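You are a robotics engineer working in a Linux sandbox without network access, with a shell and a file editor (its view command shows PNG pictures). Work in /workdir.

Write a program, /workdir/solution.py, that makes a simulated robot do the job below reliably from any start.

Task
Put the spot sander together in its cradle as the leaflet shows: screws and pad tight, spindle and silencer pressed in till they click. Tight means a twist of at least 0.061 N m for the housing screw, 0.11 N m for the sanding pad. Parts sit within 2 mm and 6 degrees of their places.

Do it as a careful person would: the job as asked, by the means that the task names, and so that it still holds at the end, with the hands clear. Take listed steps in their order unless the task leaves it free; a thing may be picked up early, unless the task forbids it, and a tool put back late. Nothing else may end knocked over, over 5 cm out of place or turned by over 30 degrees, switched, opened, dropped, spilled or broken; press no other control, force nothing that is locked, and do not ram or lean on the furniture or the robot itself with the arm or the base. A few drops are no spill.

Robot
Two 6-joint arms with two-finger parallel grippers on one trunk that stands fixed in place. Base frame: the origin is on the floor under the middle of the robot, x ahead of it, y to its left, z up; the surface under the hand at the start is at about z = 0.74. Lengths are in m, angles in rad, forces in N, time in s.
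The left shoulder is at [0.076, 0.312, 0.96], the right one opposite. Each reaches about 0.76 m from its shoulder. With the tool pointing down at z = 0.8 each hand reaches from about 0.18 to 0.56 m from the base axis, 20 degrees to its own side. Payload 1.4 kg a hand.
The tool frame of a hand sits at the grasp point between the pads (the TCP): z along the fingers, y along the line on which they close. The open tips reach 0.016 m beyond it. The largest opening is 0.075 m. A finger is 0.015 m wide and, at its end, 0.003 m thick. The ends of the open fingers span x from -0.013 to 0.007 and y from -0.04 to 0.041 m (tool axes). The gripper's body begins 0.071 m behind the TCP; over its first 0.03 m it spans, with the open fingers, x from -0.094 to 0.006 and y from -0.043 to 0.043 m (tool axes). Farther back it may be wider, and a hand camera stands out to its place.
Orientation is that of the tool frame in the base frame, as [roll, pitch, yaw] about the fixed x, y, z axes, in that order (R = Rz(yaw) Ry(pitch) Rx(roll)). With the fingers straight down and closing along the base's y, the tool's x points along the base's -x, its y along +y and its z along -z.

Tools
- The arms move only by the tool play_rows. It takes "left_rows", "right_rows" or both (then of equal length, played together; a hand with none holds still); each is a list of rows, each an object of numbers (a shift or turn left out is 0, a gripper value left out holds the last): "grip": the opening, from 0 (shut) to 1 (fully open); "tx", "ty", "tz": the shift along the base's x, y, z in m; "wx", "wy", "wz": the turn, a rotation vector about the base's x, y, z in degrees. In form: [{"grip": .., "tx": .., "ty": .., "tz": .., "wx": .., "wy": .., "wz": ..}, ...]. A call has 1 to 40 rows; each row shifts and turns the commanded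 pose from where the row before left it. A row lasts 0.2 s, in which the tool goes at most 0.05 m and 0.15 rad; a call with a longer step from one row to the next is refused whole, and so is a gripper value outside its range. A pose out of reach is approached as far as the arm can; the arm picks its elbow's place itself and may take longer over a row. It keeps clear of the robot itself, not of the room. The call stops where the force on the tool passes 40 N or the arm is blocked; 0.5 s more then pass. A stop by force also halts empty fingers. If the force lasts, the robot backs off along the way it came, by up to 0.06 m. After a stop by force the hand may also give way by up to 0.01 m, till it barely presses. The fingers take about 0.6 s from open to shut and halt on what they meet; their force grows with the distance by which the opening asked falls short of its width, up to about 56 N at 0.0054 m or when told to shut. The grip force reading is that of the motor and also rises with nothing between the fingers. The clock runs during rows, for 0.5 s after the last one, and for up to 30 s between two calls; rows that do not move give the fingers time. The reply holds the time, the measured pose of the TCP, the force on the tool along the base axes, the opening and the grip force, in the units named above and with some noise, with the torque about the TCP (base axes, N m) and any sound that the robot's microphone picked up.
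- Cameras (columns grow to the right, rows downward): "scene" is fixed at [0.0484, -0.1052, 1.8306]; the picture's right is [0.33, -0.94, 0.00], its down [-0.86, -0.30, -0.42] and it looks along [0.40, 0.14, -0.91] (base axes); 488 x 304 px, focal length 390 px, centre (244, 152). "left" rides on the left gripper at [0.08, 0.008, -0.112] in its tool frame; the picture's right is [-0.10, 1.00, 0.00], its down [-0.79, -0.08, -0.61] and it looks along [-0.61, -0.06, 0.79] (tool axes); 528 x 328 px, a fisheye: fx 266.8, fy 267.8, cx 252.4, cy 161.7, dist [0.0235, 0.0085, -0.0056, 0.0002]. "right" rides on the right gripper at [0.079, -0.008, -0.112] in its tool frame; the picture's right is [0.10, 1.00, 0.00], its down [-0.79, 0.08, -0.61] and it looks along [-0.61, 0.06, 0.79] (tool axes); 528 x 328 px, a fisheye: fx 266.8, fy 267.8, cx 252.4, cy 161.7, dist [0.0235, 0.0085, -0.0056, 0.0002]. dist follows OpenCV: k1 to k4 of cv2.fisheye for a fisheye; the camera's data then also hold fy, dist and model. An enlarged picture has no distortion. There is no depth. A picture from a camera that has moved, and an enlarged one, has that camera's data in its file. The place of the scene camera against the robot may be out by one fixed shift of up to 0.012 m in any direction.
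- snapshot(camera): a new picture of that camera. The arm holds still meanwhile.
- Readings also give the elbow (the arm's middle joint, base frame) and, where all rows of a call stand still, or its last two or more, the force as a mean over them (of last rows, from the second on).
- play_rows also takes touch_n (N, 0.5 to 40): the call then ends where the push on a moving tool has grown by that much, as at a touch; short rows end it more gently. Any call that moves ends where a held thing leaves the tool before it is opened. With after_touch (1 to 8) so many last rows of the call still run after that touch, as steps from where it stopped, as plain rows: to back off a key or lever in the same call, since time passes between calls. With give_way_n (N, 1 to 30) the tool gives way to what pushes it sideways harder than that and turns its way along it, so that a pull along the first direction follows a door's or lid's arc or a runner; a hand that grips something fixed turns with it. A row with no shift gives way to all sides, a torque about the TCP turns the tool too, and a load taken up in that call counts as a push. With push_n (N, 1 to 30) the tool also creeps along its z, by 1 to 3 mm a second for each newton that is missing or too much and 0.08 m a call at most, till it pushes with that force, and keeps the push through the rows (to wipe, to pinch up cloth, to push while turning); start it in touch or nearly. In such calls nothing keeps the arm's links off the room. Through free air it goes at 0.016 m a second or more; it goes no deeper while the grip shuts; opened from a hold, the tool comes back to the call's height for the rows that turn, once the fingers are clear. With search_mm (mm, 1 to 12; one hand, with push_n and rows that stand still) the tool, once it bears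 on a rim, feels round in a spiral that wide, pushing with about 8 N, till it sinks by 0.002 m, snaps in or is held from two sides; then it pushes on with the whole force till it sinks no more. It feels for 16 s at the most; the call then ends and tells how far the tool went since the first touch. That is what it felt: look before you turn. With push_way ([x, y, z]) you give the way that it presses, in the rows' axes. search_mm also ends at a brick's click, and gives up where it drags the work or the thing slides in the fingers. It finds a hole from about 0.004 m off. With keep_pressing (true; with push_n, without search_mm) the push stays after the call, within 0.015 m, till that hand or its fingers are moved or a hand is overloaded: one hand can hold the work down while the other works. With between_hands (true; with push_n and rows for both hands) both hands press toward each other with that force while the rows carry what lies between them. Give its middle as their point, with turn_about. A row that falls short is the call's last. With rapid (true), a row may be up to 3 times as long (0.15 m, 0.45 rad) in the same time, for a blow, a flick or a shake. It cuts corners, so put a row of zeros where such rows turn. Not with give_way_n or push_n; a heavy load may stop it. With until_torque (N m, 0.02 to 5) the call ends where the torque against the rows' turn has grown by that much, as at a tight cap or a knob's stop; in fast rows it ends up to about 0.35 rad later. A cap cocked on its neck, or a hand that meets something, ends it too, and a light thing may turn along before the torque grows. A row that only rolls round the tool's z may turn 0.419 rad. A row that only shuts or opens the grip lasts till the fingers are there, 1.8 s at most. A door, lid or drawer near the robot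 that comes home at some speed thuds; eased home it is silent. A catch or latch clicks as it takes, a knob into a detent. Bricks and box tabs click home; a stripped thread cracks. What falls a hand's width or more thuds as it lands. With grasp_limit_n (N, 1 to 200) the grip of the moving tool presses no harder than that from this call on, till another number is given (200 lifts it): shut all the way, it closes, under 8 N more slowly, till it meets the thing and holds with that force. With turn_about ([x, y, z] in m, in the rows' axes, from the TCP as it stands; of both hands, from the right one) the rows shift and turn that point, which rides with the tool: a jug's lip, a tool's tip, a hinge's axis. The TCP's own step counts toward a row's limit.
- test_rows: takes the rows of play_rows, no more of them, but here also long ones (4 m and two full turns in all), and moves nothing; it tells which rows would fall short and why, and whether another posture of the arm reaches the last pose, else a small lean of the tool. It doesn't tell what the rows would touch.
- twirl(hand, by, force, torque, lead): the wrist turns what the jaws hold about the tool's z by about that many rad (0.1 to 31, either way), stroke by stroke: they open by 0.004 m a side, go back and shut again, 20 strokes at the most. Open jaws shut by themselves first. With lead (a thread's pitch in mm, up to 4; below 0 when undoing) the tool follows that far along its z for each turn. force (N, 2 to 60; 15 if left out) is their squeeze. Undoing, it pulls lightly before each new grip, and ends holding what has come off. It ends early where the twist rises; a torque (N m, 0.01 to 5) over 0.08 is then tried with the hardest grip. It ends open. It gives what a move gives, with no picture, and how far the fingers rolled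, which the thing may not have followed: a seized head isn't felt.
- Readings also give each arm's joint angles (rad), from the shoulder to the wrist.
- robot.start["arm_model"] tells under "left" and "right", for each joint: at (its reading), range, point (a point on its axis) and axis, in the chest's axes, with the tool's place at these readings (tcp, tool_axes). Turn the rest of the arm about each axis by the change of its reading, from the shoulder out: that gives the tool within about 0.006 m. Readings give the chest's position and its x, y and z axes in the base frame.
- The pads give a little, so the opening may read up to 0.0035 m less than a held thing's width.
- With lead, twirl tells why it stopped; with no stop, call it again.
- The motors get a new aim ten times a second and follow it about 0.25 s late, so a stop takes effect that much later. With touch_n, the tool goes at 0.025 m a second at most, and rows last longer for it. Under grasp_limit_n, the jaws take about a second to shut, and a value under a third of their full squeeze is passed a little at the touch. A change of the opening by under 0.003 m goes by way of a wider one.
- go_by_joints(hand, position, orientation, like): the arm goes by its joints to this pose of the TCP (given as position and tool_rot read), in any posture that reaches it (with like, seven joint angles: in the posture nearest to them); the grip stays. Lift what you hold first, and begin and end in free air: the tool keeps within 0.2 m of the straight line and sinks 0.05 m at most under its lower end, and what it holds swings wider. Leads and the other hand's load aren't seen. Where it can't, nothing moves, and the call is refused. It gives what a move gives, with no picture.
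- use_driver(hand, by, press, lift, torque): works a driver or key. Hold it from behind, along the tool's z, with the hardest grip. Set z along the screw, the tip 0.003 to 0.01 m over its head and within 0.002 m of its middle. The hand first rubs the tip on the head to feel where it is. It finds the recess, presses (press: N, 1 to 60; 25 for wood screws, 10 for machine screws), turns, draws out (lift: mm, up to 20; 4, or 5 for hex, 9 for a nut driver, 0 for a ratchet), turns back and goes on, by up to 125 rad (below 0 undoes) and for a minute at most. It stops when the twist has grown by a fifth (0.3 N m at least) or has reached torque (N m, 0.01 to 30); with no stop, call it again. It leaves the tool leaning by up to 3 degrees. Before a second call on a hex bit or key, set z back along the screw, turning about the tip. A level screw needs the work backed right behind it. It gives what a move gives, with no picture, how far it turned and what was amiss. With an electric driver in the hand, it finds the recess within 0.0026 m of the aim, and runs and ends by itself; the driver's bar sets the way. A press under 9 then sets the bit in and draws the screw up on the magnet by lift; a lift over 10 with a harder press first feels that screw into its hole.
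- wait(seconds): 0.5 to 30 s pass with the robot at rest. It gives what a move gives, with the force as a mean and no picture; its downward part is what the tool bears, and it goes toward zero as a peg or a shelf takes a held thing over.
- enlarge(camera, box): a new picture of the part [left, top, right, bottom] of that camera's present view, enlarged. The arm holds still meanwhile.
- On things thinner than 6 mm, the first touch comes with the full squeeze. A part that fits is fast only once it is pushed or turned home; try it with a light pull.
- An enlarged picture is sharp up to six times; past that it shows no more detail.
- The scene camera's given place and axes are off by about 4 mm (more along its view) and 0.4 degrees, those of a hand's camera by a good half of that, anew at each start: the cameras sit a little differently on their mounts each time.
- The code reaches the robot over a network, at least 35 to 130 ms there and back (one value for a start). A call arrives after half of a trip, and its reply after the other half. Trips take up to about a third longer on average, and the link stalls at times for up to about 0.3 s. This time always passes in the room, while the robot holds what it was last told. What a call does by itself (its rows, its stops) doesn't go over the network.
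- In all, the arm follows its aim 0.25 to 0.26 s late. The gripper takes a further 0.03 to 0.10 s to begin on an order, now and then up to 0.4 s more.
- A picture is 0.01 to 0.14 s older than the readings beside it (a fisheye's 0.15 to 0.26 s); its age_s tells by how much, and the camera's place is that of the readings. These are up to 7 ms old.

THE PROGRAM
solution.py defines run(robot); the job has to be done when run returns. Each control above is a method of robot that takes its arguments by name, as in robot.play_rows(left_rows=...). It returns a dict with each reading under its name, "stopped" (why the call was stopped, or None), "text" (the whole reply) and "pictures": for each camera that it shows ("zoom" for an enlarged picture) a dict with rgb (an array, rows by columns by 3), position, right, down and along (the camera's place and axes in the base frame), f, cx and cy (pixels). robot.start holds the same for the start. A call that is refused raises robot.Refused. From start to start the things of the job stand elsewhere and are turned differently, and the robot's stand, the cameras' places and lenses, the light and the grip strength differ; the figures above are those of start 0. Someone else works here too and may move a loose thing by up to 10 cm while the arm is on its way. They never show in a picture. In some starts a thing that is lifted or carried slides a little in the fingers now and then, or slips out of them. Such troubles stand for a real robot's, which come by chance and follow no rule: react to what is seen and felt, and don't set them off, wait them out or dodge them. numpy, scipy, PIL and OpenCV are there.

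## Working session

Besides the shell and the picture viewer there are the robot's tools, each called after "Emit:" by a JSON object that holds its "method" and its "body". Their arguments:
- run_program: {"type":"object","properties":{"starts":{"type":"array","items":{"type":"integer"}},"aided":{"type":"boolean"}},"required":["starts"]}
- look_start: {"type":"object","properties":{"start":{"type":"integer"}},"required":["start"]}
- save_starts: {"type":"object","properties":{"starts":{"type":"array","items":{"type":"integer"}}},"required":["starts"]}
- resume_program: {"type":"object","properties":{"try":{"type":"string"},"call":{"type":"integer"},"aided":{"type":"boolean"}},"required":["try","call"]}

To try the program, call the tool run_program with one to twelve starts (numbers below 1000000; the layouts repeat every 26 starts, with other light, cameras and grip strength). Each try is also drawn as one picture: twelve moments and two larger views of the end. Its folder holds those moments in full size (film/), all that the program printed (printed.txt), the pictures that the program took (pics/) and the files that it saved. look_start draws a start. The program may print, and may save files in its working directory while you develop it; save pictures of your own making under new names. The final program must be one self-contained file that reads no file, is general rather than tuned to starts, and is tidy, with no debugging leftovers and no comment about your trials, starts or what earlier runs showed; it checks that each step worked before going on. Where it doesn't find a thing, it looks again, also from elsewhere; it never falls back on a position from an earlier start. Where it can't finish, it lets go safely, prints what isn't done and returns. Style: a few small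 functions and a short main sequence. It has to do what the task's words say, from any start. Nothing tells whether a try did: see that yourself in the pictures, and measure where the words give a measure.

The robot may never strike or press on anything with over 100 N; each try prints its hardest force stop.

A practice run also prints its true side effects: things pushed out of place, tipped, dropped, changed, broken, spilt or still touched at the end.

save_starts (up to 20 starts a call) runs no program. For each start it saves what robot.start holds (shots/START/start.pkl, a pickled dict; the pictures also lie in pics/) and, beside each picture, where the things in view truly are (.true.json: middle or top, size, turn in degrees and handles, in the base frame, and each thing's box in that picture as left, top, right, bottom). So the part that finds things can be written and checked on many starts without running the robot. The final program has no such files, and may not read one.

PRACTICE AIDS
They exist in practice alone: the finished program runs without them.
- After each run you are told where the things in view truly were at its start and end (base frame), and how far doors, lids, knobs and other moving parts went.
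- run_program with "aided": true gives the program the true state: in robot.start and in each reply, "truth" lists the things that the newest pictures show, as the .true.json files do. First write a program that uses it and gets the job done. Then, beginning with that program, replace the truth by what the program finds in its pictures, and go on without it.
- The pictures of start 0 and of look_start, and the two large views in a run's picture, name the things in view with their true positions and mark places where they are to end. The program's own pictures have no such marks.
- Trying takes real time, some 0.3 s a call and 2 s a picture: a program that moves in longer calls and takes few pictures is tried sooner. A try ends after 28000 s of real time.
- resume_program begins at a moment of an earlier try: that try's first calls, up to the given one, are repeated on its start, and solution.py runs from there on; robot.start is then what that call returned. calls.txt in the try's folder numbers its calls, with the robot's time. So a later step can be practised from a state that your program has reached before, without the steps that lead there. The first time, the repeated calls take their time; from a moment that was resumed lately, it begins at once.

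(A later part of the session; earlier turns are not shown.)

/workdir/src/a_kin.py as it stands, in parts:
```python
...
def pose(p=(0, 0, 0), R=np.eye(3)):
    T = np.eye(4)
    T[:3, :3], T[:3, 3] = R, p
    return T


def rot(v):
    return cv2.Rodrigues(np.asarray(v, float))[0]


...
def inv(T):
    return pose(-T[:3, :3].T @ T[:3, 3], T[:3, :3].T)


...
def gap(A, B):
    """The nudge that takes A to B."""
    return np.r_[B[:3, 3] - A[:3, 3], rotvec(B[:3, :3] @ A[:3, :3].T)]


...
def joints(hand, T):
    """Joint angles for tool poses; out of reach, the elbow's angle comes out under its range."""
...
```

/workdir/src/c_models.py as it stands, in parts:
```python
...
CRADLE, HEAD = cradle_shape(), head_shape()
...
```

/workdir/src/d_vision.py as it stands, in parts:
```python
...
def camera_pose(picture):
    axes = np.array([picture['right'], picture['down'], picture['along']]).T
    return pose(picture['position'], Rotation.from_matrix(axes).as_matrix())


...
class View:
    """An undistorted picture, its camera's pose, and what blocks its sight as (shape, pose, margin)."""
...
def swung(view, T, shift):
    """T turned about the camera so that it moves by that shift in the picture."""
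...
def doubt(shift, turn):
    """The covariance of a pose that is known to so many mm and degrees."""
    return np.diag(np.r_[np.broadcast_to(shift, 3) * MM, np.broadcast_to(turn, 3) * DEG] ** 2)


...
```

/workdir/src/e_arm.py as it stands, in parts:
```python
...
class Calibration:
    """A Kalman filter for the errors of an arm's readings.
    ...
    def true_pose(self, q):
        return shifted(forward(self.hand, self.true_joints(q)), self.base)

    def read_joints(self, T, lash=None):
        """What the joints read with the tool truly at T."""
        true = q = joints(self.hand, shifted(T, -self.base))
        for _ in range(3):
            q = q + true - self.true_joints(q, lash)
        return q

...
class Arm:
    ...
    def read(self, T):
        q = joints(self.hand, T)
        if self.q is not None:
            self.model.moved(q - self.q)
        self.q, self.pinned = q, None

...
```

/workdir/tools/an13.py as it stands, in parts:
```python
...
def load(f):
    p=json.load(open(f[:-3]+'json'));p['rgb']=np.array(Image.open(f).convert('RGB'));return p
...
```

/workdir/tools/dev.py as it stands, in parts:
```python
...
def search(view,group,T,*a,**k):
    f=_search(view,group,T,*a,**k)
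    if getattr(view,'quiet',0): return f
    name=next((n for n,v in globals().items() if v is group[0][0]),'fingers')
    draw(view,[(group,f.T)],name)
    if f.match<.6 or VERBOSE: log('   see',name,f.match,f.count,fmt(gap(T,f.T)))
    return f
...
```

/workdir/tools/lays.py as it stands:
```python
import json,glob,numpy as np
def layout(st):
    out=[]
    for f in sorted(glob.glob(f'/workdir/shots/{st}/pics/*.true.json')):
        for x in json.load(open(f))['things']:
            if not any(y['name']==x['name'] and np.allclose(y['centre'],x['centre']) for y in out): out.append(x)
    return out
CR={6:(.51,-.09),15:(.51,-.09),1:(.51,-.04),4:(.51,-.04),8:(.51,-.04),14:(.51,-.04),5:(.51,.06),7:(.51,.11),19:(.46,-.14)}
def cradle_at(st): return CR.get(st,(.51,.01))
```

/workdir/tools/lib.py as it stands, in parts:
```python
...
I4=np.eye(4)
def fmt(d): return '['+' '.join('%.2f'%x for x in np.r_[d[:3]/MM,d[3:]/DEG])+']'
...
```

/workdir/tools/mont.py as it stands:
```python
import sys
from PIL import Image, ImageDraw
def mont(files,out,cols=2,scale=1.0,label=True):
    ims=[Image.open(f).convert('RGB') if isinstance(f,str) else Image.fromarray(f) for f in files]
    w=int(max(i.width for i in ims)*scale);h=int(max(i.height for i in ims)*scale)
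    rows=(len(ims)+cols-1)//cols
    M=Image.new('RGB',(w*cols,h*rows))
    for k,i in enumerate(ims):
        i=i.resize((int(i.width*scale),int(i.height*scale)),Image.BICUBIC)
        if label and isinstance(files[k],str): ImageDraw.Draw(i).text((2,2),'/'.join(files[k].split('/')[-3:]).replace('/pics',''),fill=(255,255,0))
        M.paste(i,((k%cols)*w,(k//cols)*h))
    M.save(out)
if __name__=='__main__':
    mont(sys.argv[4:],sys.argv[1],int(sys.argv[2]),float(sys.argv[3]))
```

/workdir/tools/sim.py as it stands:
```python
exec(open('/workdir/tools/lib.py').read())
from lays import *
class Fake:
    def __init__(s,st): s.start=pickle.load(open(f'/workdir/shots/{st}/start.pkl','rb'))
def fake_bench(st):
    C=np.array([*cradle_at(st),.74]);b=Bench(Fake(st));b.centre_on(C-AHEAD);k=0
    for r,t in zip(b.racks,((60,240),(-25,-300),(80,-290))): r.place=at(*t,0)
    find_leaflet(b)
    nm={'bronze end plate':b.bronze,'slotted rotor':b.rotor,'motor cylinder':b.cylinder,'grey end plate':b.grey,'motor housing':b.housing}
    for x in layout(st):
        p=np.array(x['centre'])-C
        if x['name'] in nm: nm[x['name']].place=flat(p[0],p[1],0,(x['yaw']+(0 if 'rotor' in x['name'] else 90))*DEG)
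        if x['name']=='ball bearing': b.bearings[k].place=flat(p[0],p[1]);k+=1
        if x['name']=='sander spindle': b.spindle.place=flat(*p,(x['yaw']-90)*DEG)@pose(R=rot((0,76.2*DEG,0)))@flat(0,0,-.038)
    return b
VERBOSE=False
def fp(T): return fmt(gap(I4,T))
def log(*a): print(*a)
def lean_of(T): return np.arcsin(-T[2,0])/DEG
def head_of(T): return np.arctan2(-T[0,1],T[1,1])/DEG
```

View /workdir/v/a.png

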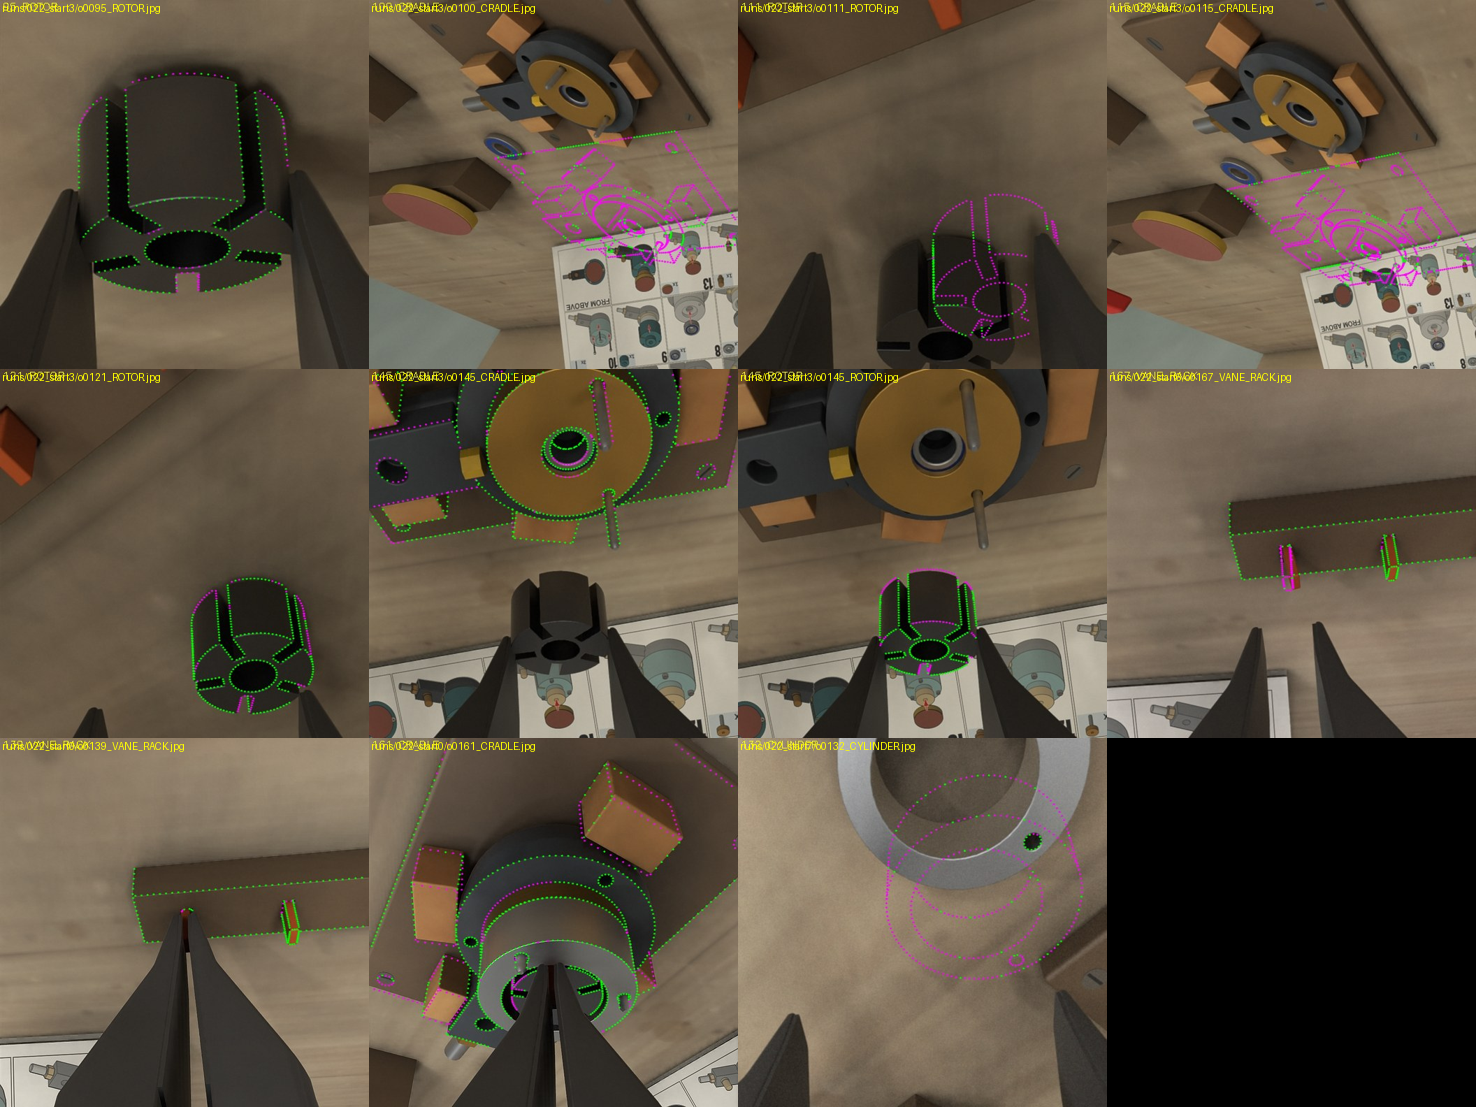

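```bash
cd /workdir; ls runs/022_start3 | grep -v "^o0" | tr '\n' ' '; sed -n '96,104p' runs/022_start3/calls.txt | cut -c1-200; python3 - <<'E'
exec(open('/workdir/tools/lib.py').read())
for s,a,b in ((3,80,150),(7,115,150)):
  print(s)
  for d in pickle.load(open(f'runs/022_start{s}/data.pkl','rb')):
    if d[0]=='learn' and a<=d[2]<=b and d[1]=='left':
        _,h,n,q,lash,cam,sT,scov,m,known,cov,x=d
        print(n,h,'q',q,'m %.2f'%m,fmt(gap(sT,known)),'off',(x[:6]*1e3).round(),'base',(x[30:33]*1e3).round())
E
f(){ echo "---- $1"; awk -v a=$2 -v b=$3 '$1>=a && $1<=b' runs/022_start$1/log.txt | grep -v "miss out\|seat ease" | cut -c1-170; }; f 7 112 150
```

```text
calls.txt data.pkl film film.png log.txt pics printed.txt s_0042_00_parts.pkl s_0061_01_bearing.pkl s_0089_02_plate.pkl s_0157_03_rotor.pkl s_0257_04_cylinder.pkl solution.py top0016.png top0021.png top0027.png top0032.png top0104.png top0109.png top0119.png top0136.png top0171.png 96 153.6 s play_rows
97 154.6 s play_rows
98 157.5 s play_rows
99 159.7 s play_rows
100 159.8 s enlarge
101 160.3 s enlarge
102 160.8 s enlarge
103 160.9 s enlarge
104 160.9 s enlarge
3
81 left q [-0.49  0.89  1.12  0.78 -0.48  1.  ] m 0.83 [-0.67 -0.71 0.24 0.09 0.06 -0.09] off [ -1.  17.  -8.  60.  29. -21.] base [-501.  -15. -740.]
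83 left q [-0.49  0.9   1.15  0.74 -0.48  1.  ] m 0.81 [-0.74 -0.07 -0.26 0.13 0.10 -0.04] off [ -2.  17.  -8.  60.  30. -22.] base [-501.  -15. -740.]
85 left q [-0.49  0.94  1.2   0.65 -0.48  1.  ] m 0.81 [-1.37 -0.01 -0.45 0.29 0.26 -0.02] off [ -2.  16.  -8.  60.  30. -22.] base [-501.  -15. -740.]
89 left q [-0.49  0.9   1.18  0.71 -0.48  1.  ] m 0.77 [-0.53 0.97 -0.51 0.37 0.34 -0.17] off [ -3.  16.  -7.  61.  30. -22.] base [-501.  -14. -740.]
91 left q [-0.01  1.24  0.64  0.76 -0.32  0.55] m 0.81 [0.00 0.00 -1.89 -0.53 0.60 0.00] off [ -3.  15.  -8.  63.  31. -22.] base [-501.  -14. -740.]
106 left q [-0.33  0.5   1.22  1.1  -0.05  0.05] m 0.83 [0.17 -0.30 1.36 0.27 0.40 0.09] off [ -4.  14.  -9.  63.  31. -23.] base [-500.  -14. -740.]
121 left q [ 0.    1.16  0.7   0.9  -0.2   0.54] m 0.80 [0.00 0.00 -1.24 -0.55 0.08 0.00] off [ -5.  20.  -9.  60.  31. -24.] base [-501.  -14. -739.]
123 left q [ 0.01  1.2   0.64  0.8  -0.2   0.4 ] m 0.81 [0.00 0.00 -0.15 -0.43 0.26 0.00] off [ -5.  20.  -8.  60.  31. -24.] base [-501.  -14. -739.]
138 left q [ 0.02  1.24  0.62  0.87 -0.26  0.53] m 0.82 [0.00 0.00 -7.39 -0.32 1.32 0.00] off [ -5.  19.  -8.  60.  31. -25.] base [-500.  -14. -739.]
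145 left q [-0.62  0.87  1.11  0.7   0.22 -0.46] m 0.75 [11.95 -8.83 10.20 -0.83 -1.52 -0.30] off [ -6.  24.  -6.  59.  31. -26.] base [-500.  -13. -739.]
147 left q [-0.62  0.87  1.21  0.65  0.23 -0.46] m 0.55 [-5.84 5.93 -6.43 0.96 0.23 -0.19] off [ -6.  38.   5.  54.  33. -28.] base [-500.  -13. -738.]
149 left q [-0.61  0.87  1.19  0.65  0.19 -0.47] m 0.73 [-1.96 1.64 -2.17 0.39 0.56 -0.12] off [ -6.  34.  11.  51.  34. -26.] base [-500.  -13. -737.]
7
116 left q [-0.38  1.02  0.95  1.07  0.1  -0.58] m 0.83 [-0.14 -0.20 0.00 0.07 0.17 -0.01] off [  4.   1. -11. -51.  -7.  40.] base [-525. -111. -740.]
118 left q [-0.38  1.02  0.96  1.05  0.1  -0.58] m 0.84 [0.08 -0.14 0.03 0.06 0.14 0.01] off [  4.   0. -10. -51.  -7.  40.] base [-525. -111. -740.]
120 left q [-0.38  1.03  0.93  1.06  0.1  -0.58] m 0.80 [-0.19 0.34 0.46 0.01 0.04 0.04] off [  4.  -0. -10. -51.  -7.  39.] base [-525. -111. -740.]
122 left q [-0.38  1.04  0.93  1.06  0.1  -0.59] m 0.73 [0.25 1.41 -0.18 0.09 -0.08 -0.17] off [  4.  -0. -10. -51.  -7.  40.] base [-525. -112. -740.]
126 left q [-0.38  1.01  0.87  1.16  0.1  -0.58] m 0.85 [-0.06 -0.02 0.29 -0.03 -0.13 -0.13] off [  4.   0. -11. -51.  -7.  40.] base [-525. -112. -740.]
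130 left q [-0.39  0.96  0.91  1.17  0.   -0.05] m 0.84 [0.70 -0.57 -0.41 0.02 -0.28 -0.07] off [  4.   1. -12. -50.  -7.  40.] base [-525. -112. -740.]
143 left q [-0.66  0.69  1.63  0.68 -0.03  0.12] m 0.80 [0.00 0.00 -1.21 0.38 0.03 -0.00] off [  4.   0. -14. -49.  -7.  40.] base [-526. -112. -740.]
150 left q [-0.4   0.99  0.86  1.15  0.03 -0.16] m 0.82 [0.70 1.73 -0.08 0.08 -0.14 0.30] off [  4.   1. -15. -48.  -7.  40.] base [-526. -112. -740.]
---- 7
118    down 0 out 1.84 across -0.04 in by 0.4 [ 0.49 -1.43  0.08]
120    down 1 out -1.43 across -0.15 in by 1.0 [0.37 0.03 0.11]
122    down 2 out -1.18 across -0.45 in by 2.5 [0.23 0.2  0.03]
126    see ROTOR 0.0 0 [0.0 0.0 -0.0 0.0 0.0 0.0]
126    see ROTOR 0.0 0 [0.0 0.0 -0.0 0.0 0.0 0.0]
126    result 0.0 0 [0.0 0.0 -0.0 0.0 0.0 0.0]
126 TROUBLE the rotor does not show in its seat
130    result 0.91 59 [0.1 0.2 -0.0 -0.7 0.9 -0.5]
130    TRUE slotted rotor [ 1. -0. 55.] -18.0 0
130 == saved 3 rotor real 465 sim 206.0
130 ===== 4 fitting the cylinder
130 ##### cylinder left ease 1.19 direct True lean 12.0
132    see CYLINDER 0.13 335 [3.3 22.1 -8.6 3.6 3.8 -23.3]
132 TROUBLE the cylinder is not where it was
140    found 0 cylinder 0.81 [-129.7 -64.3 0.0 0.0 0.0 -30.2]
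140 ##### cylinder left ease 1.18 direct True lean 12.0
143    located [0.8 -0.2 0.0 -0.1 0.0 1.5]
146    width 54.1 in hand err [-1.2 0.0 -0.2]
148    held [0.82] [-2.0 -0.2 -0.1 0.2 -0.2 0.6]
```

```bash
cd /workdir; ls runs/022_start3/film; f(){ echo "---- $1"; awk -v a=$2 -v b=$3 '$1>=a && $1<=b' runs/022_start$1/log.txt | cut -c1-130; }; f 3 143 215; sed -n '88,122p' runs/022_start3/calls.txt | awk '{printf "%s:%s:%s ",$1,$2,substr($4,1,2)}'; python3 - <<'E'
import json,glob
for f in sorted(glob.glob('/workdir/runs/022_start3/pics/*.json'))[50:72]:
    if 'true' in f: continue
    j=json.load(open(f));print(f[-22:],j.get('position'),j.get('along'),j.get('age_s'),j.get('f'),j.get('cx'),j.get('cy'))
E
```

```text
00_0s.png
01_34s.png
02_70s.png
03_94s.png
04_123s.png
05_155s.png
06_195s.png
07_246s.png
08_314s.png
09_392s.png
10_487s.png
11_580s.png
---- 3
143    held [0.72] [0.9 0.1 2.1 0.1 0.7 0.5]
143    seat ease 0.7 heading -4.03 lean 25.15
145    see CRADLE 0.16 790 [-2.1 6.8 -5.8 0.4 -1.3 -0.7]
147    see CRADLE 0.55 593 [5.8 -5.9 6.4 -1.0 -0.2 0.2]
147    miss out 8.46 across -7.91 z 2.5 [-3.52  0.64  0.08] False [ -5.  24. -20.  41.   8.  -0.]
149    miss out 0.96 across -2.01 z -2.6 [-1.01 -0.8   0.1 ] False [  1.  31. -22.  47. -34. -12.]
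151    miss out 0.24 across -0.07 z 1.2 [-0.03 -0.6  -0.48] True [  1.  22.  13.  12. -42. -16.]
153    down 0 out 0.15 across 0.16 in by 1.9 [ 0.01 -0.39 -0.52]
157    result 0.99 53 [-0.0 0.1 -0.2 0.3 0.0 0.6]
157    TRUE slotted rotor [-1.  1. 55.] 56.0 0
157 == saved 3 rotor real 523 sim 233.6
157 ===== 4 fitting the cylinder
157 ##### cylinder left ease 0.95 direct True lean 18.0
159    located [2.5 -1.2 0.0 -0.1 0.1 -0.2]
164 TROUBLE the hand does not get to the cylinder
171    found 0 cylinder 0.72 [-114.0 29.8 0.0 -0.0 -0.0 -145.3]
171 ##### cylinder left ease 0.95 direct True lean 18.0
173    located [0.9 -0.6 -0.0 -0.0 0.1 1.5]
179    width 55.6 in hand err [-1.0 0.0 -0.2]
181    held [0.82] [-0.4 -0.2 0.8 -0.5 -0.2 -0.1]
181    seat ease 0.82 heading 28.06 lean 17.81
185    miss out -8.92 across 2.45 z 3.5 [-3.56  3.52 -0.02] False [-35.  23.  24. -24.  44. -37.]
187    miss out -2.06 across -0.16 z 1.0 [-1.06  0.56 -0.41] False [ -4. -22.  86. -47. -30. -13.]
189    miss out 3.24 across -0.63 z 3.2 [-0.58 -0.36  0.06] False [  1. -48. 139. -76. -45.  -6.]
191    miss out -2.39 across 1.94 z -5.3 [ 0.24  0.49 -0.03] True [ -1. -43. 117. -69. -48.  -9.]
193    miss out 1.68 across 2.14 z 5.2 [-0.84 -0.17  0.31] True [ -1. -45. 129. -78. -42.  -8.]
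195    miss out 0.26 across -0.70 z 1.3 [-0.41  0.03 -0.09] False [  4. -49. 130. -76. -48.  -7.]
197    miss out 1.24 across 2.24 z 0.2 [-0.18 -0.1   0.47] True [ -1. -54. 138. -80. -51.  -4.]
199    down 0 out 0.43 across 3.17 in by 0.1 [0.1  0.54 0.08]
201    miss out 0.12 across 3.55 z 0.4 [-0.08  0.16  0.12] True [ -0. -51. 131. -78. -44. -10.]
203    miss out 0.45 across -1.59 z 1.2 [-0.41 -0.29 -0.21] False [  4. -48. 125. -75. -47.  -8.]
205    miss out -1.72 across 2.26 z -2.2 [0.53 0.49 0.53] True [  1. -63. 151. -92. -54.  -5.]
207    miss out 0.44 across 1.67 z 0.7 [-0.19  0.25  0.11] True [  1. -54. 136. -80. -46.  -9.]
209    miss out -0.26 across 0.89 z 0.1 [-0.45  0.53  0.08] True [  1. -48. 125. -72. -42. -10.]
211    miss out -0.19 across -1.02 z -1.2 [-0.05  0.02 -0.06] False [  4. -45. 118. -68. -49.  -7.]
213    miss out 0.73 across 4.46 z 2.0 [ 0.01 -0.39  0.06] True [  1. -48. 127. -74. -52.  -7.]
215    down 0 out 2.10 across 4.16 in by 0.2 [0.22 0.06 0.35]
88:141.9:pl 89:142.0:en 90:146.5:pl 91:146.6:en 92:148.8:pl 93:149.9:pl 94:151.3:pl 95:151.3:en 96:153.6:pl 97:154.6:pl 98:157.5:pl 99:159.7:pl 100:159.8:en 101:160.3:en 102:160.8:en 103:160.9:en 104:160.9:en 105:163.8:pl 106:163.9:en 107:164.1:en 108:164.1:en 109:164.2:en 110:168.5:pl 111:168.6:en 112:171.3:pl 113:174.1:pl 114:176.7:pl 115:176.7:en 116:177.2:en 117:177.8:en 118:177.8:en 119:177.9:en 120:182.2:pl 121:182.2:en 122:184.5:pl rt3/pics/121_zoom.json [0.3489, 0.3097, 1.0482] [0.8003, -0.1411, -0.5828] 0.209 380.2 601.7 401.0
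rt3/pics/122_zoom.json [0.3489, 0.3097, 1.0482] [0.8006, -0.1411, -0.5824] 0.21 467.2 598.9 454.5
rt3/pics/123_zoom.json [0.349, 0.3097, 1.0483] [0.8008, -0.1411, -0.5821] 0.203 467.2 -71.3 454.5
rt3/pics/124_zoom.json [0.349, 0.3097, 1.0482] [0.8008, -0.1411, -0.5821] 0.22 650.8 263.8 467.7
rt3/pics/127_zoom.json [0.368, 0.206, 1.0515] [0.7343, -0.383, -0.5604] 0.21 677.3 557.7 481.4
rt3/pics/128_zoom.json [0.368, 0.206, 1.0515] [0.7343, -0.383, -0.5604] 0.193 467.2 598.9 454.5
rt3/pics/129_zoom.json [0.368, 0.206, 1.0515] [0.7343, -0.383, -0.5604] 0.196 467.2 -71.3 454.5
rt3/pics/130_zoom.json [0.368, 0.206, 1.0515] [0.7343, -0.383, -0.5604] 0.212 650.8 263.8 467.7
rt3/pics/132_zoom.json [0.5375, 0.3437, 0.8625] [0.8228, -0.3608, -0.439] 0.203 1012.6 266.0 488.4
rt3/pics/137_zoom.json [0.3566, 0.305, 1.07] [0.8589, -0.1427, -0.4918] 0.207 476.2 758.4 524.1
rt3/pics/138_zoom.json [0.3552, 0.3051, 1.0683] [0.8539, -0.1427, -0.5004] 0.215 376.6 606.6 421.7
rt3/pics/139_zoom.json [0.3552, 0.3051, 1.0684] [0.8539, -0.1427, -0.5004] 0.219 467.2 598.9 454.5
rt3/pics/140_zoom.json [0.3552, 0.3051, 1.0684] [0.8538, -0.1427, -0.5006] 0.202 467.2 -71.3 454.5
rt3/pics/141_zoom.json [0.3552, 0.3051, 1.0683] [0.8537, -0.1427, -0.5008] 0.218 650.8 263.8 467.7
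rt3/pics/143_zoom.json [0.5314, 0.3584, 0.8801] [0.7191, -0.5106, -0.4714] 0.196 953.6 281.4 604.7
rt3/pics/146_zoom.json [0.5471, 0.3452, 0.8713] [0.8204, -0.4334, -0.373] 0.202 909.9 267.9 633.2
rt3/pics/156_zoom.json [0.3521, 0.3041, 1.0662] [0.8335, -0.1392, -0.5348] 0.203 500.1 767.2 492.6
rt3/pics/157_zoom.json [0.3521, 0.3041, 1.0661] [0.8335, -0.1393, -0.5348] 0.21 375.7 605.2 420.4
rt3/pics/158_zoom.json [0.3521, 0.3041, 1.066] [0.8335, -0.1393, -0.5348] 0.221 467.2 598.9 454.5
rt3/pics/159_zoom.json [0.3515, 0.304, 1.0654] [0.8317, -0.1393, -0.5375] 0.214 467.2 -71.3 454.5
rt3/pics/160_zoom.json [0.3511, 0.304, 1.0648] [0.8299, -0.1396, -0.5401] 0.217 650.8 263.8 467.7
rt3/pics/163_zoom.json [0.5443, 0.36, 0.8592] [0.7309, -0.5377, -0.4203] 0.221 961.0 218.2 521.4
```

View /workdir/runs/022_start3/film.png

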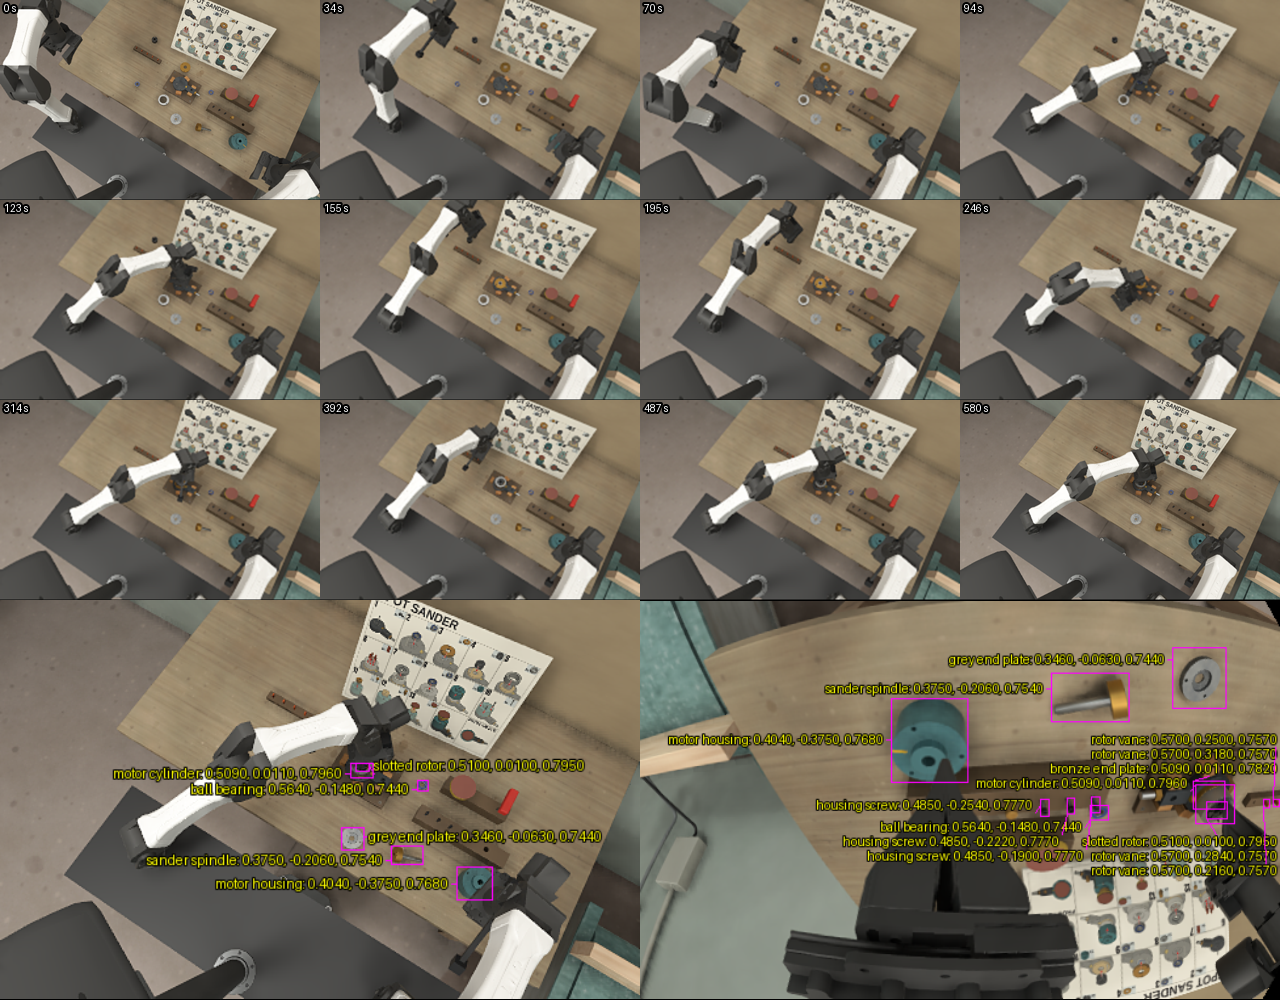

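```bash
cd /workdir; python3 - <<'E'
import json,glob
for f in sorted(glob.glob('/workdir/runs/022_start3/pics/0[12]*zoom.json'))+sorted(glob.glob('/workdir/runs/022_start3/pics/1[12]*zoom.json'))[:7]:
    j=json.load(open(f));print(f[-14:],j.get('position'),j.get('along'),j.get('right'),j.get('f'),j.get('cx'),j.get('cy'))
E
ls runs/022_start3/o001*;  python3 tools/mont.py v/a.png 4 0.5 runs/022_start3/o0018* runs/022_start3/o0100* runs/022_start3/o0106* runs/022_start3/o0132*; python3 tools/mont.py v/b.png 4 0.3 runs/022_start3/top0021.png runs/022_start3/top0104.png runs/022_start3/top0119.png runs/022_start3/top0136.png; python3 -c "
import cv2,numpy as np
a,b=cv2.imread('/workdir/v/a.png'),cv2.imread('/workdir/v/b.png');w=max(a.shape[1],b.shape[1])
cv2.imwrite('/workdir/v/a.png',np.vstack([np.pad(x,((0,0),(0,w-x.shape[1]),(0,0))) for x in(a,b)]))"
```

```text
/012_zoom.json [0.3377, -0.1286, 1.0201] [0.6235, 0.4887, -0.6103] [-0.634, 0.7728, -0.029] 538.7 264.8 395.8
/016_zoom.json [0.2379, 0.3017, 1.0554] [0.6269, -0.1555, -0.7635] [0.2044, 0.9784, -0.0315] 797.2 772.9 83.4
/017_zoom.json [0.2379, 0.3016, 1.0553] [0.627, -0.1557, -0.7633] [0.2047, 0.9784, -0.0314] 467.2 598.9 454.5
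/018_zoom.json [0.238, 0.3016, 1.0553] [0.6271, -0.1557, -0.7632] [0.2047, 0.9784, -0.0314] 467.2 -71.3 454.5
/019_zoom.json [0.238, 0.3016, 1.0553] [0.6271, -0.1557, -0.7632] [0.2047, 0.9784, -0.0314] 650.8 263.8 467.7
/022_zoom.json [0.3496, 0.3053, 1.0639] [0.8211, -0.1424, -0.5528] [0.1811, 0.9833, 0.0159] 522.5 767.5 478.2
/023_zoom.json [0.3496, 0.3053, 1.0639] [0.8211, -0.1424, -0.5528] [0.1811, 0.9833, 0.0159] 467.2 598.9 454.5
/024_zoom.json [0.3496, 0.3053, 1.0639] [0.8211, -0.1423, -0.5528] [0.1811, 0.9833, 0.0159] 467.2 -71.3 454.5
/025_zoom.json [0.3496, 0.3053, 1.0639] [0.8211, -0.1423, -0.5528] [0.1811, 0.9833, 0.0159] 650.8 263.8 467.7
/029_zoom.json [0.2422, -0.2944, 1.062] [0.6265, 0.1174, -0.7705] [-0.1657, 0.986, 0.0155] 790.4 -250.3 70.5
/110_zoom.json [0.5642, 0.3464, 0.847] [0.7253, -0.6082, -0.3227] [0.6583, 0.7498, 0.0664] 939.1 239.7 535.4
/114_zoom.json [0.5638, 0.3459, 0.8302] [0.7252, -0.6038, -0.3311] [0.6564, 0.7514, 0.0673] 1405.2 256.4 452.8
/120_zoom.json [0.3477, 0.3095, 1.0482] [0.7924, -0.141, -0.5935] [0.1692, 0.9856, -0.0083] 531.4 774.6 433.3
/121_zoom.json [0.3489, 0.3097, 1.0482] [0.8003, -0.1411, -0.5828] [0.1694, 0.9855, -0.006] 380.2 601.7 401.0
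/122_zoom.json [0.3489, 0.3097, 1.0482] [0.8006, -0.1411, -0.5824] [0.1694, 0.9856, -0.006] 467.2 598.9 454.5
/123_zoom.json [0.349, 0.3097, 1.0483] [0.8008, -0.1411, -0.5821] [0.1694, 0.9856, -0.0059] 467.2 -71.3 454.5
/124_zoom.json [0.349, 0.3097, 1.0482] [0.8008, -0.1411, -0.5821] [0.1694, 0.9856, -0.0059] 650.8 263.8 467.7
runs/022_start3/o0010_CRADLE.jpg
runs/022_start3/o0013_CRADLE.jpg
runs/022_start3/o0018_CRADLE.jpg
```

View /workdir/v/a.png

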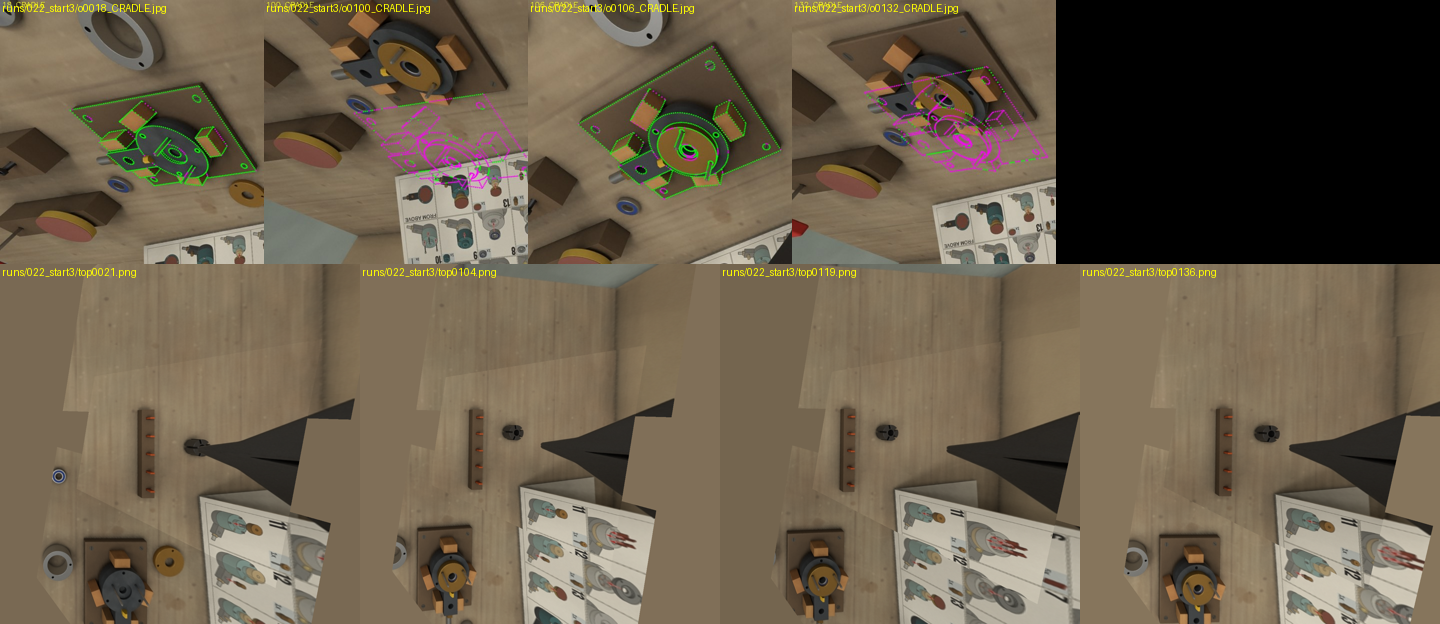

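```bash
cd /workdir; cat > tools/an16.py <<'E'
exec(open('/workdir/tools/sim.py').read())
from PIL import Image
def load(run,n):
    j=json.load(open(f'/workdir/runs/{run}/pics/{n:03d}_zoom.json'));j['rgb']=np.array(Image.open(f'/workdir/runs/{run}/pics/{n:03d}_zoom.png').convert('RGB'));return j
def state(run,k): return pickle.load(open(glob.glob(f'/workdir/runs/{run}/s_*_{k:02d}_*.pkl')[0],'rb'))
def view_of(run,n,st,h=0):
    a=st['arms'][h];m=Calibration(a['hand'],[0,0,0]);m.__dict__.update(a['model']);p=load(run,n)
    q=joints(a['hand'],camera_pose(p)@inv(a['mount']));return View(p,m.true_pose(q)@a['lens']@pose(R=rot(m.x[33:]))),q
if __name__=='__main__' and sys.argv[0].endswith('an16.py'):
    run='022_start3';st=state(run,2);g=[(CRADLE,I4),(HEAD,I4)]
    for n in (22,23,120,121,122,127,137,138,139,156,157,158):
        v,q=view_of(run,n,st)
        best=max((search(v,g,swung(v,I4,np.array([0,dy])),doubt(20,8),.04) for dy in(0,-70,-140,-200)),key=lambda f:f.match)
        cam=inv(best.T)@v.T
        T=cam@inv(st['arms'][0]['lens']);m=Calibration('left',[0,0,0]);m.__dict__.update(st['arms'][0]['model'])
        print(n,'q',q,'m %.2f'%best.match,'cam err',fmt(gap(v.T,cam)),'dq',((m.read_joints(T)-q)*1e3).round())
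E
python3 tools/an16.py; awk '$1>=134 && $1<=185' runs/022_start1/log.txt | cut -c1-140 | head -24
```

```text
22 q [-0.02  0.36  1.37  1.08 -0.03  0.06] m 0.90 cam err [1.84 -0.78 -1.78 -0.69 -0.53 0.18] dq [  2.   4.  -1.  -9. -11.  -6.]
23 q [-0.02  0.36  1.37  1.08 -0.03  0.06] m 0.90 cam err [2.01 -0.69 -2.19 -0.73 -0.53 0.16] dq [  2.   4.   0. -10. -12.  -5.]
120 q [-0.01  0.38  1.42  1.07 -0.05  0.06] m 0.50 cam err [26.77 10.33 25.38 -2.63 -9.32 0.29] dq [  38.   25. -192.    9.  -54.   16.]
121 q [-0.01  0.38  1.42  1.06 -0.05  0.06] m 0.77 cam err [24.58 -0.36 25.13 -0.82 -8.76 0.02] dq [   3.   20. -178.    9.  -13.   -3.]
122 q [-0.01  0.38  1.42  1.06 -0.05  0.06] m 0.75 cam err [18.84 -0.25 16.63 -0.77 -6.26 0.04] dq [   3.   18. -128.    4.  -13.   -3.]
127 q [-0.33  0.5   1.22  1.1  -0.05  0.05] m 0.75 cam err [2.09 -0.38 0.76 -0.34 -0.24 0.13] dq [  3.   9. -17.   6.  -4.  -2.]
137 q [-0.02  0.34  1.35  1.05 -0.04  0.06] m 0.25 cam err [-2.38 45.43 -45.90 -13.10 -12.29 3.05] dq [ 200. -129.  300. -359. -280.   29.]
138 q [-0.02  0.34  1.36  1.05 -0.04  0.06] m 0.76 cam err [19.19 1.09 21.90 -0.93 -7.16 0.19] dq [   9.   20. -150.    8.  -15.   -2.]
139 q [-0.02  0.34  1.36  1.05 -0.04  0.06] m 0.74 cam err [12.75 1.28 11.72 -0.84 -4.16 0.21] dq [  9.  17. -92.   5. -14.  -2.]
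156 q [-0.03  0.36  1.36  1.07 -0.03  0.06] m 0.72 cam err [18.19 0.79 22.66 -0.95 -7.42 0.25] dq [   8.   13. -149.    9.  -14.   -3.]
157 q [-0.03  0.36  1.36  1.07 -0.03  0.06] m 0.78 cam err [13.27 1.19 11.70 -0.87 -4.14 0.22] dq [  9.  20. -97.   8. -14.  -1.]
158 q [-0.03  0.36  1.37  1.07 -0.03  0.06] m 0.76 cam err [6.78 1.17 3.73 -0.73 -1.62 0.27] dq [  8.  15. -45.   5. -12.  -2.]
135    held [0.89] [-2.6 0.5 -0.6 0.2 -0.7 -0.1]
135    seat ease 0.8 heading -27.67 lean 17.3
136   ! stopped in row 8 (right hand): the held thing left the tool; the commanded pose is now the measured one
136 TROUBLE the cylinder slipped out of the fingers
144    found 0 cylinder 0.85 [-149.5 148.8 0.0 0.0 0.0 166.3]
144 ##### cylinder right ease 0.94 direct True lean 18.0
147    located [3.5 -1.6 0.0 0.1 0.2 -0.6]
150    width 55.3 in hand err [-0.3 -0.0 -1.1]
152    held [0.89] [-2.9 0.6 -0.2 -0.1 -0.5 0.0]
152    seat ease 0.84 heading -23.66 lean 17.58
156    miss out -0.81 across -0.17 z 1.3 [-0.02  0.02  0.59] False [-4. 11. -1. -1. -3.  1.]
158    down 0 out 0.23 across -0.03 in by 3.4 [0.16 0.01 0.74]
160    home 3.0 out -0.20 across 0.07 height -0.2 [-0.07  0.13  0.34]
164    result 0.99 14 [0.0 0.0 -0.2 -0.2 0.1 0.0]
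164    TRUE motor cylinder [ 0.  1. 56.] -91.0 0
164 == saved 4 cylinder real 579 sim 276.8
164 ===== 5 fitting the vane
164 ##### vane left ease 0.81 direct True lean 18.0
167    in rack 0.96 [-0.1 -0.0 -0.0 0.0 -0.1 -0.1] [58.1 239.9 -0.0 0.0 -0.0 0.0]
167    located [-1.0 -0.2 -0.0 0.0 -0.1 -0.3]
171    in rack 0.75 [-0.0 -0.3 -0.0 0.0 -0.0 -0.1] [58.8 239.8 -0.0 0.0 -0.0 -0.1]
171    width 2.0 in hand err [-0.7 0.0 3.6]
173    seat ease 0.9 heading -53.72 lean 17.36
177    miss out 0.91 across 0.95 z 4.9 [-0.44 -0.31 -0.36] False [ 2.  9.  5. -8. -6.  5.]
```

```bash
cd /workdir; for s in 7 5 16 19; do echo "-- $s"; sed -n '/===== 5/,$p' runs/022_start$s/log.txt | grep -v "race\|END\|seat ease" | cut -c1-120; done; python3 tools/mont.py v/a.png 4 0.7 runs/022_start2/o0165_VANE.jpg runs/022_start2/o0167_VANE.jpg runs/022_start2/o0171_VANE.jpg $(ls runs/022_start7/o01[89]*_VANE.jpg | tail -5)
```

```text
-- 7
162 ===== 5 fitting the vane
162 ##### vane left ease 0.91 direct True lean 12.0
164    in rack 0.9 [-0.1 -0.0 -0.0 -0.0 -0.1 -0.3] [66.7 239.9 0.0 -0.0 -0.0 -0.2]
164    located [7.1 -0.2 0.0 -0.0 -0.1 -0.3]
169    see VANE_RACK 0.51 234 [-4.4 -0.8 -6.8 0.3 -1.2 -0.1]
169    in rack 0.64 [0.2 0.1 0.0 0.1 0.1 0.1] [61.7 238.5 -0.0 0.0 -0.0 -0.4]
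169    width 2.0 in hand err [5.2 0.0 3.9]
173    see VANE 0.59 81 [0.0 0.1 -0.2 0.1 -0.1 0.1]
175    miss out -0.30 across 0.17 z -0.6 [-0.1   0.64 -0.34] False [-3.  1. 11. -7. -3. -6.]
177    down 0 out 1.45 across 0.09 in by 4.6 [-0.37  0.08 -0.75]
179    home 3.0 out 1.11 across 0.11 height 15.1 [-0.37  0.25 -0.55]
182    home 3.0 out -1.22 across 0.33 height 15.0 [-0.21  0.74 -0.62]
185    home 6.0 out -1.94 across 0.64 height 15.1 [ 0.06  0.93 -0.98]
188    see VANE 0.58 52 [-0.0 -0.0 0.1 0.0 -0.1 0.1]
188    home 6.0 out -3.01 across 0.59 height 15.2 [ 0.23  1.11 -0.68]
191    home 9.0 out -3.71 across 0.51 height 15.0 [ 0.3   1.33 -0.31]
191    rotor off 0.43 turn -0.43 [0.2 0.4 44.0 0.0 0.0 54.2]
-- 5
180 ===== 5 fitting the vane
180 ##### vane left ease 0.91 direct True lean 12.0
182    in rack 0.86 [-0.1 -0.0 -0.0 -0.1 -0.0 -0.3] [58.7 238.4 -0.0 0.0 -0.0 -0.3]
182    located [-1.7 -1.7 -0.0 -0.1 -0.1 -0.6]
185    in rack 0.61 [-0.0 -0.1 -0.0 0.0 -0.0 0.1] [58.7 239.8 -0.0 0.0 -0.0 -0.3]
185    width 1.9 in hand err [0.6 -0.0 0.5]
191    miss out 0.28 across -2.36 z 4.5 [-0.39 -0.34  0.09] False [-2.  8.  4. -6. -2. -0.]
193    miss out 0.91 across -0.10 z 1.6 [ 0.28 -0.33 -0.31] True [  3.  -1.  10.  -8. -10.  -3.]
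195    down 0 out 0.09 across -0.40 in by 5.7 [ 0.41 -0.11 -0.37]
197    home 3.0 out -1.33 across -0.21 height 11.3 [ 0.57  0.12 -0.72]
197    rotor off -0.04 turn 0.04 [-1.5 -0.1 44.0 0.0 0.0 126.2]
-- 16
152 ===== 5 fitting the vane
152 ##### vane left ease 0.89 direct True lean 12.0
154    in rack 0.92 [-0.1 -0.0 -0.0 0.0 -0.1 -0.4] [58.3 238.5 -0.0 0.0 -0.0 -0.2]
154    located [-2.2 -1.3 -0.0 0.0 -0.1 -0.8]
157    in rack 0.37 [-0.0 -0.1 -0.0 0.0 -0.0 0.0] [58.6 239.7 -0.0 0.0 -0.0 -0.3]
157    width 2.1 in hand err [-1.3 -0.0 1.8]
159    held [0.73] [-0.2 -0.1 -0.7 -0.1 -0.1 -0.1]
163    miss out 0.98 across 0.06 z 4.5 [-0.52 -0.56 -0.27] False [-3.  8.  1. -2. -2. -2.]
165    miss out 0.12 across 0.13 z 3.0 [-0.46 -0.03  0.13] True [ -1.  -9.  20. -15.  -1.  -0.]
167    miss out -0.03 across 0.46 z -0.8 [-0.28  0.16 -0.05] True [ -2. -15.  22. -17.   0.  -5.]
169    miss out 0.92 across 0.62 z 2.1 [-0.42  0.1  -0.02] True [ -2. -13.  23. -17.   3.  -5.]
171    miss out 0.59 across 0.48 z 1.3 [-0.58  0.1   0.03] True [ -2. -11.  15. -12.   5.  -2.]
173    miss out -0.51 across 0.13 z 0.3 [-0.46  0.53 -0.08] True [ -3. -13.  16. -13.   7.  -5.]
175    down 0 out 0.27 across 0.04 in by 4.8 [-0.45  0.62  0.23]
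177    home 3.0 out -0.63 across 0.58 height 11.8 [-0.19  0.73  0.03]
177    rotor off -0.29 turn 0.29 [-0.7 0.8 44.0 0.0 0.0 54.2]
-- 19
150 ===== 5 fitting the vane
150 ##### vane right ease 0.69 direct True lean 24.0
153    in rack 0.78 [-0.0 0.0 -0.0 0.0 -0.0 0.1] [60.7 238.2 -0.0 0.0 -0.0 0.1]
153    located [0.7 -1.3 -0.0 0.0 -0.0 0.1]
156    in rack 0.89 [0.0 -0.4 -0.0 0.1 0.0 0.2] [60.3 239.3 -0.0 0.0 -0.0 0.1]
156    width 2.2 in hand err [-0.7 0.0 -1.6]
162    miss out -0.33 across 0.42 z -0.5 [ 0.21 -0.38  0.08] False [-3. 11. -6.  2. -3. -2.]
164    miss out -0.60 across 0.16 z 0.2 [-0.   -0.05  0.35] True [ 0.  7.  4. -7. -3. -1.]
166    down 0 out 1.23 across -0.04 in by 4.8 [ 0.05 -0.08  0.45]
168    home 3.0 out -0.22 across 0.04 height 9.9 [ 0.02  0.26 -0.04]
168    rotor off 1.52 turn -1.52 [-0.6 -0.7 44.0 0.0 0.0 -15.9]
```

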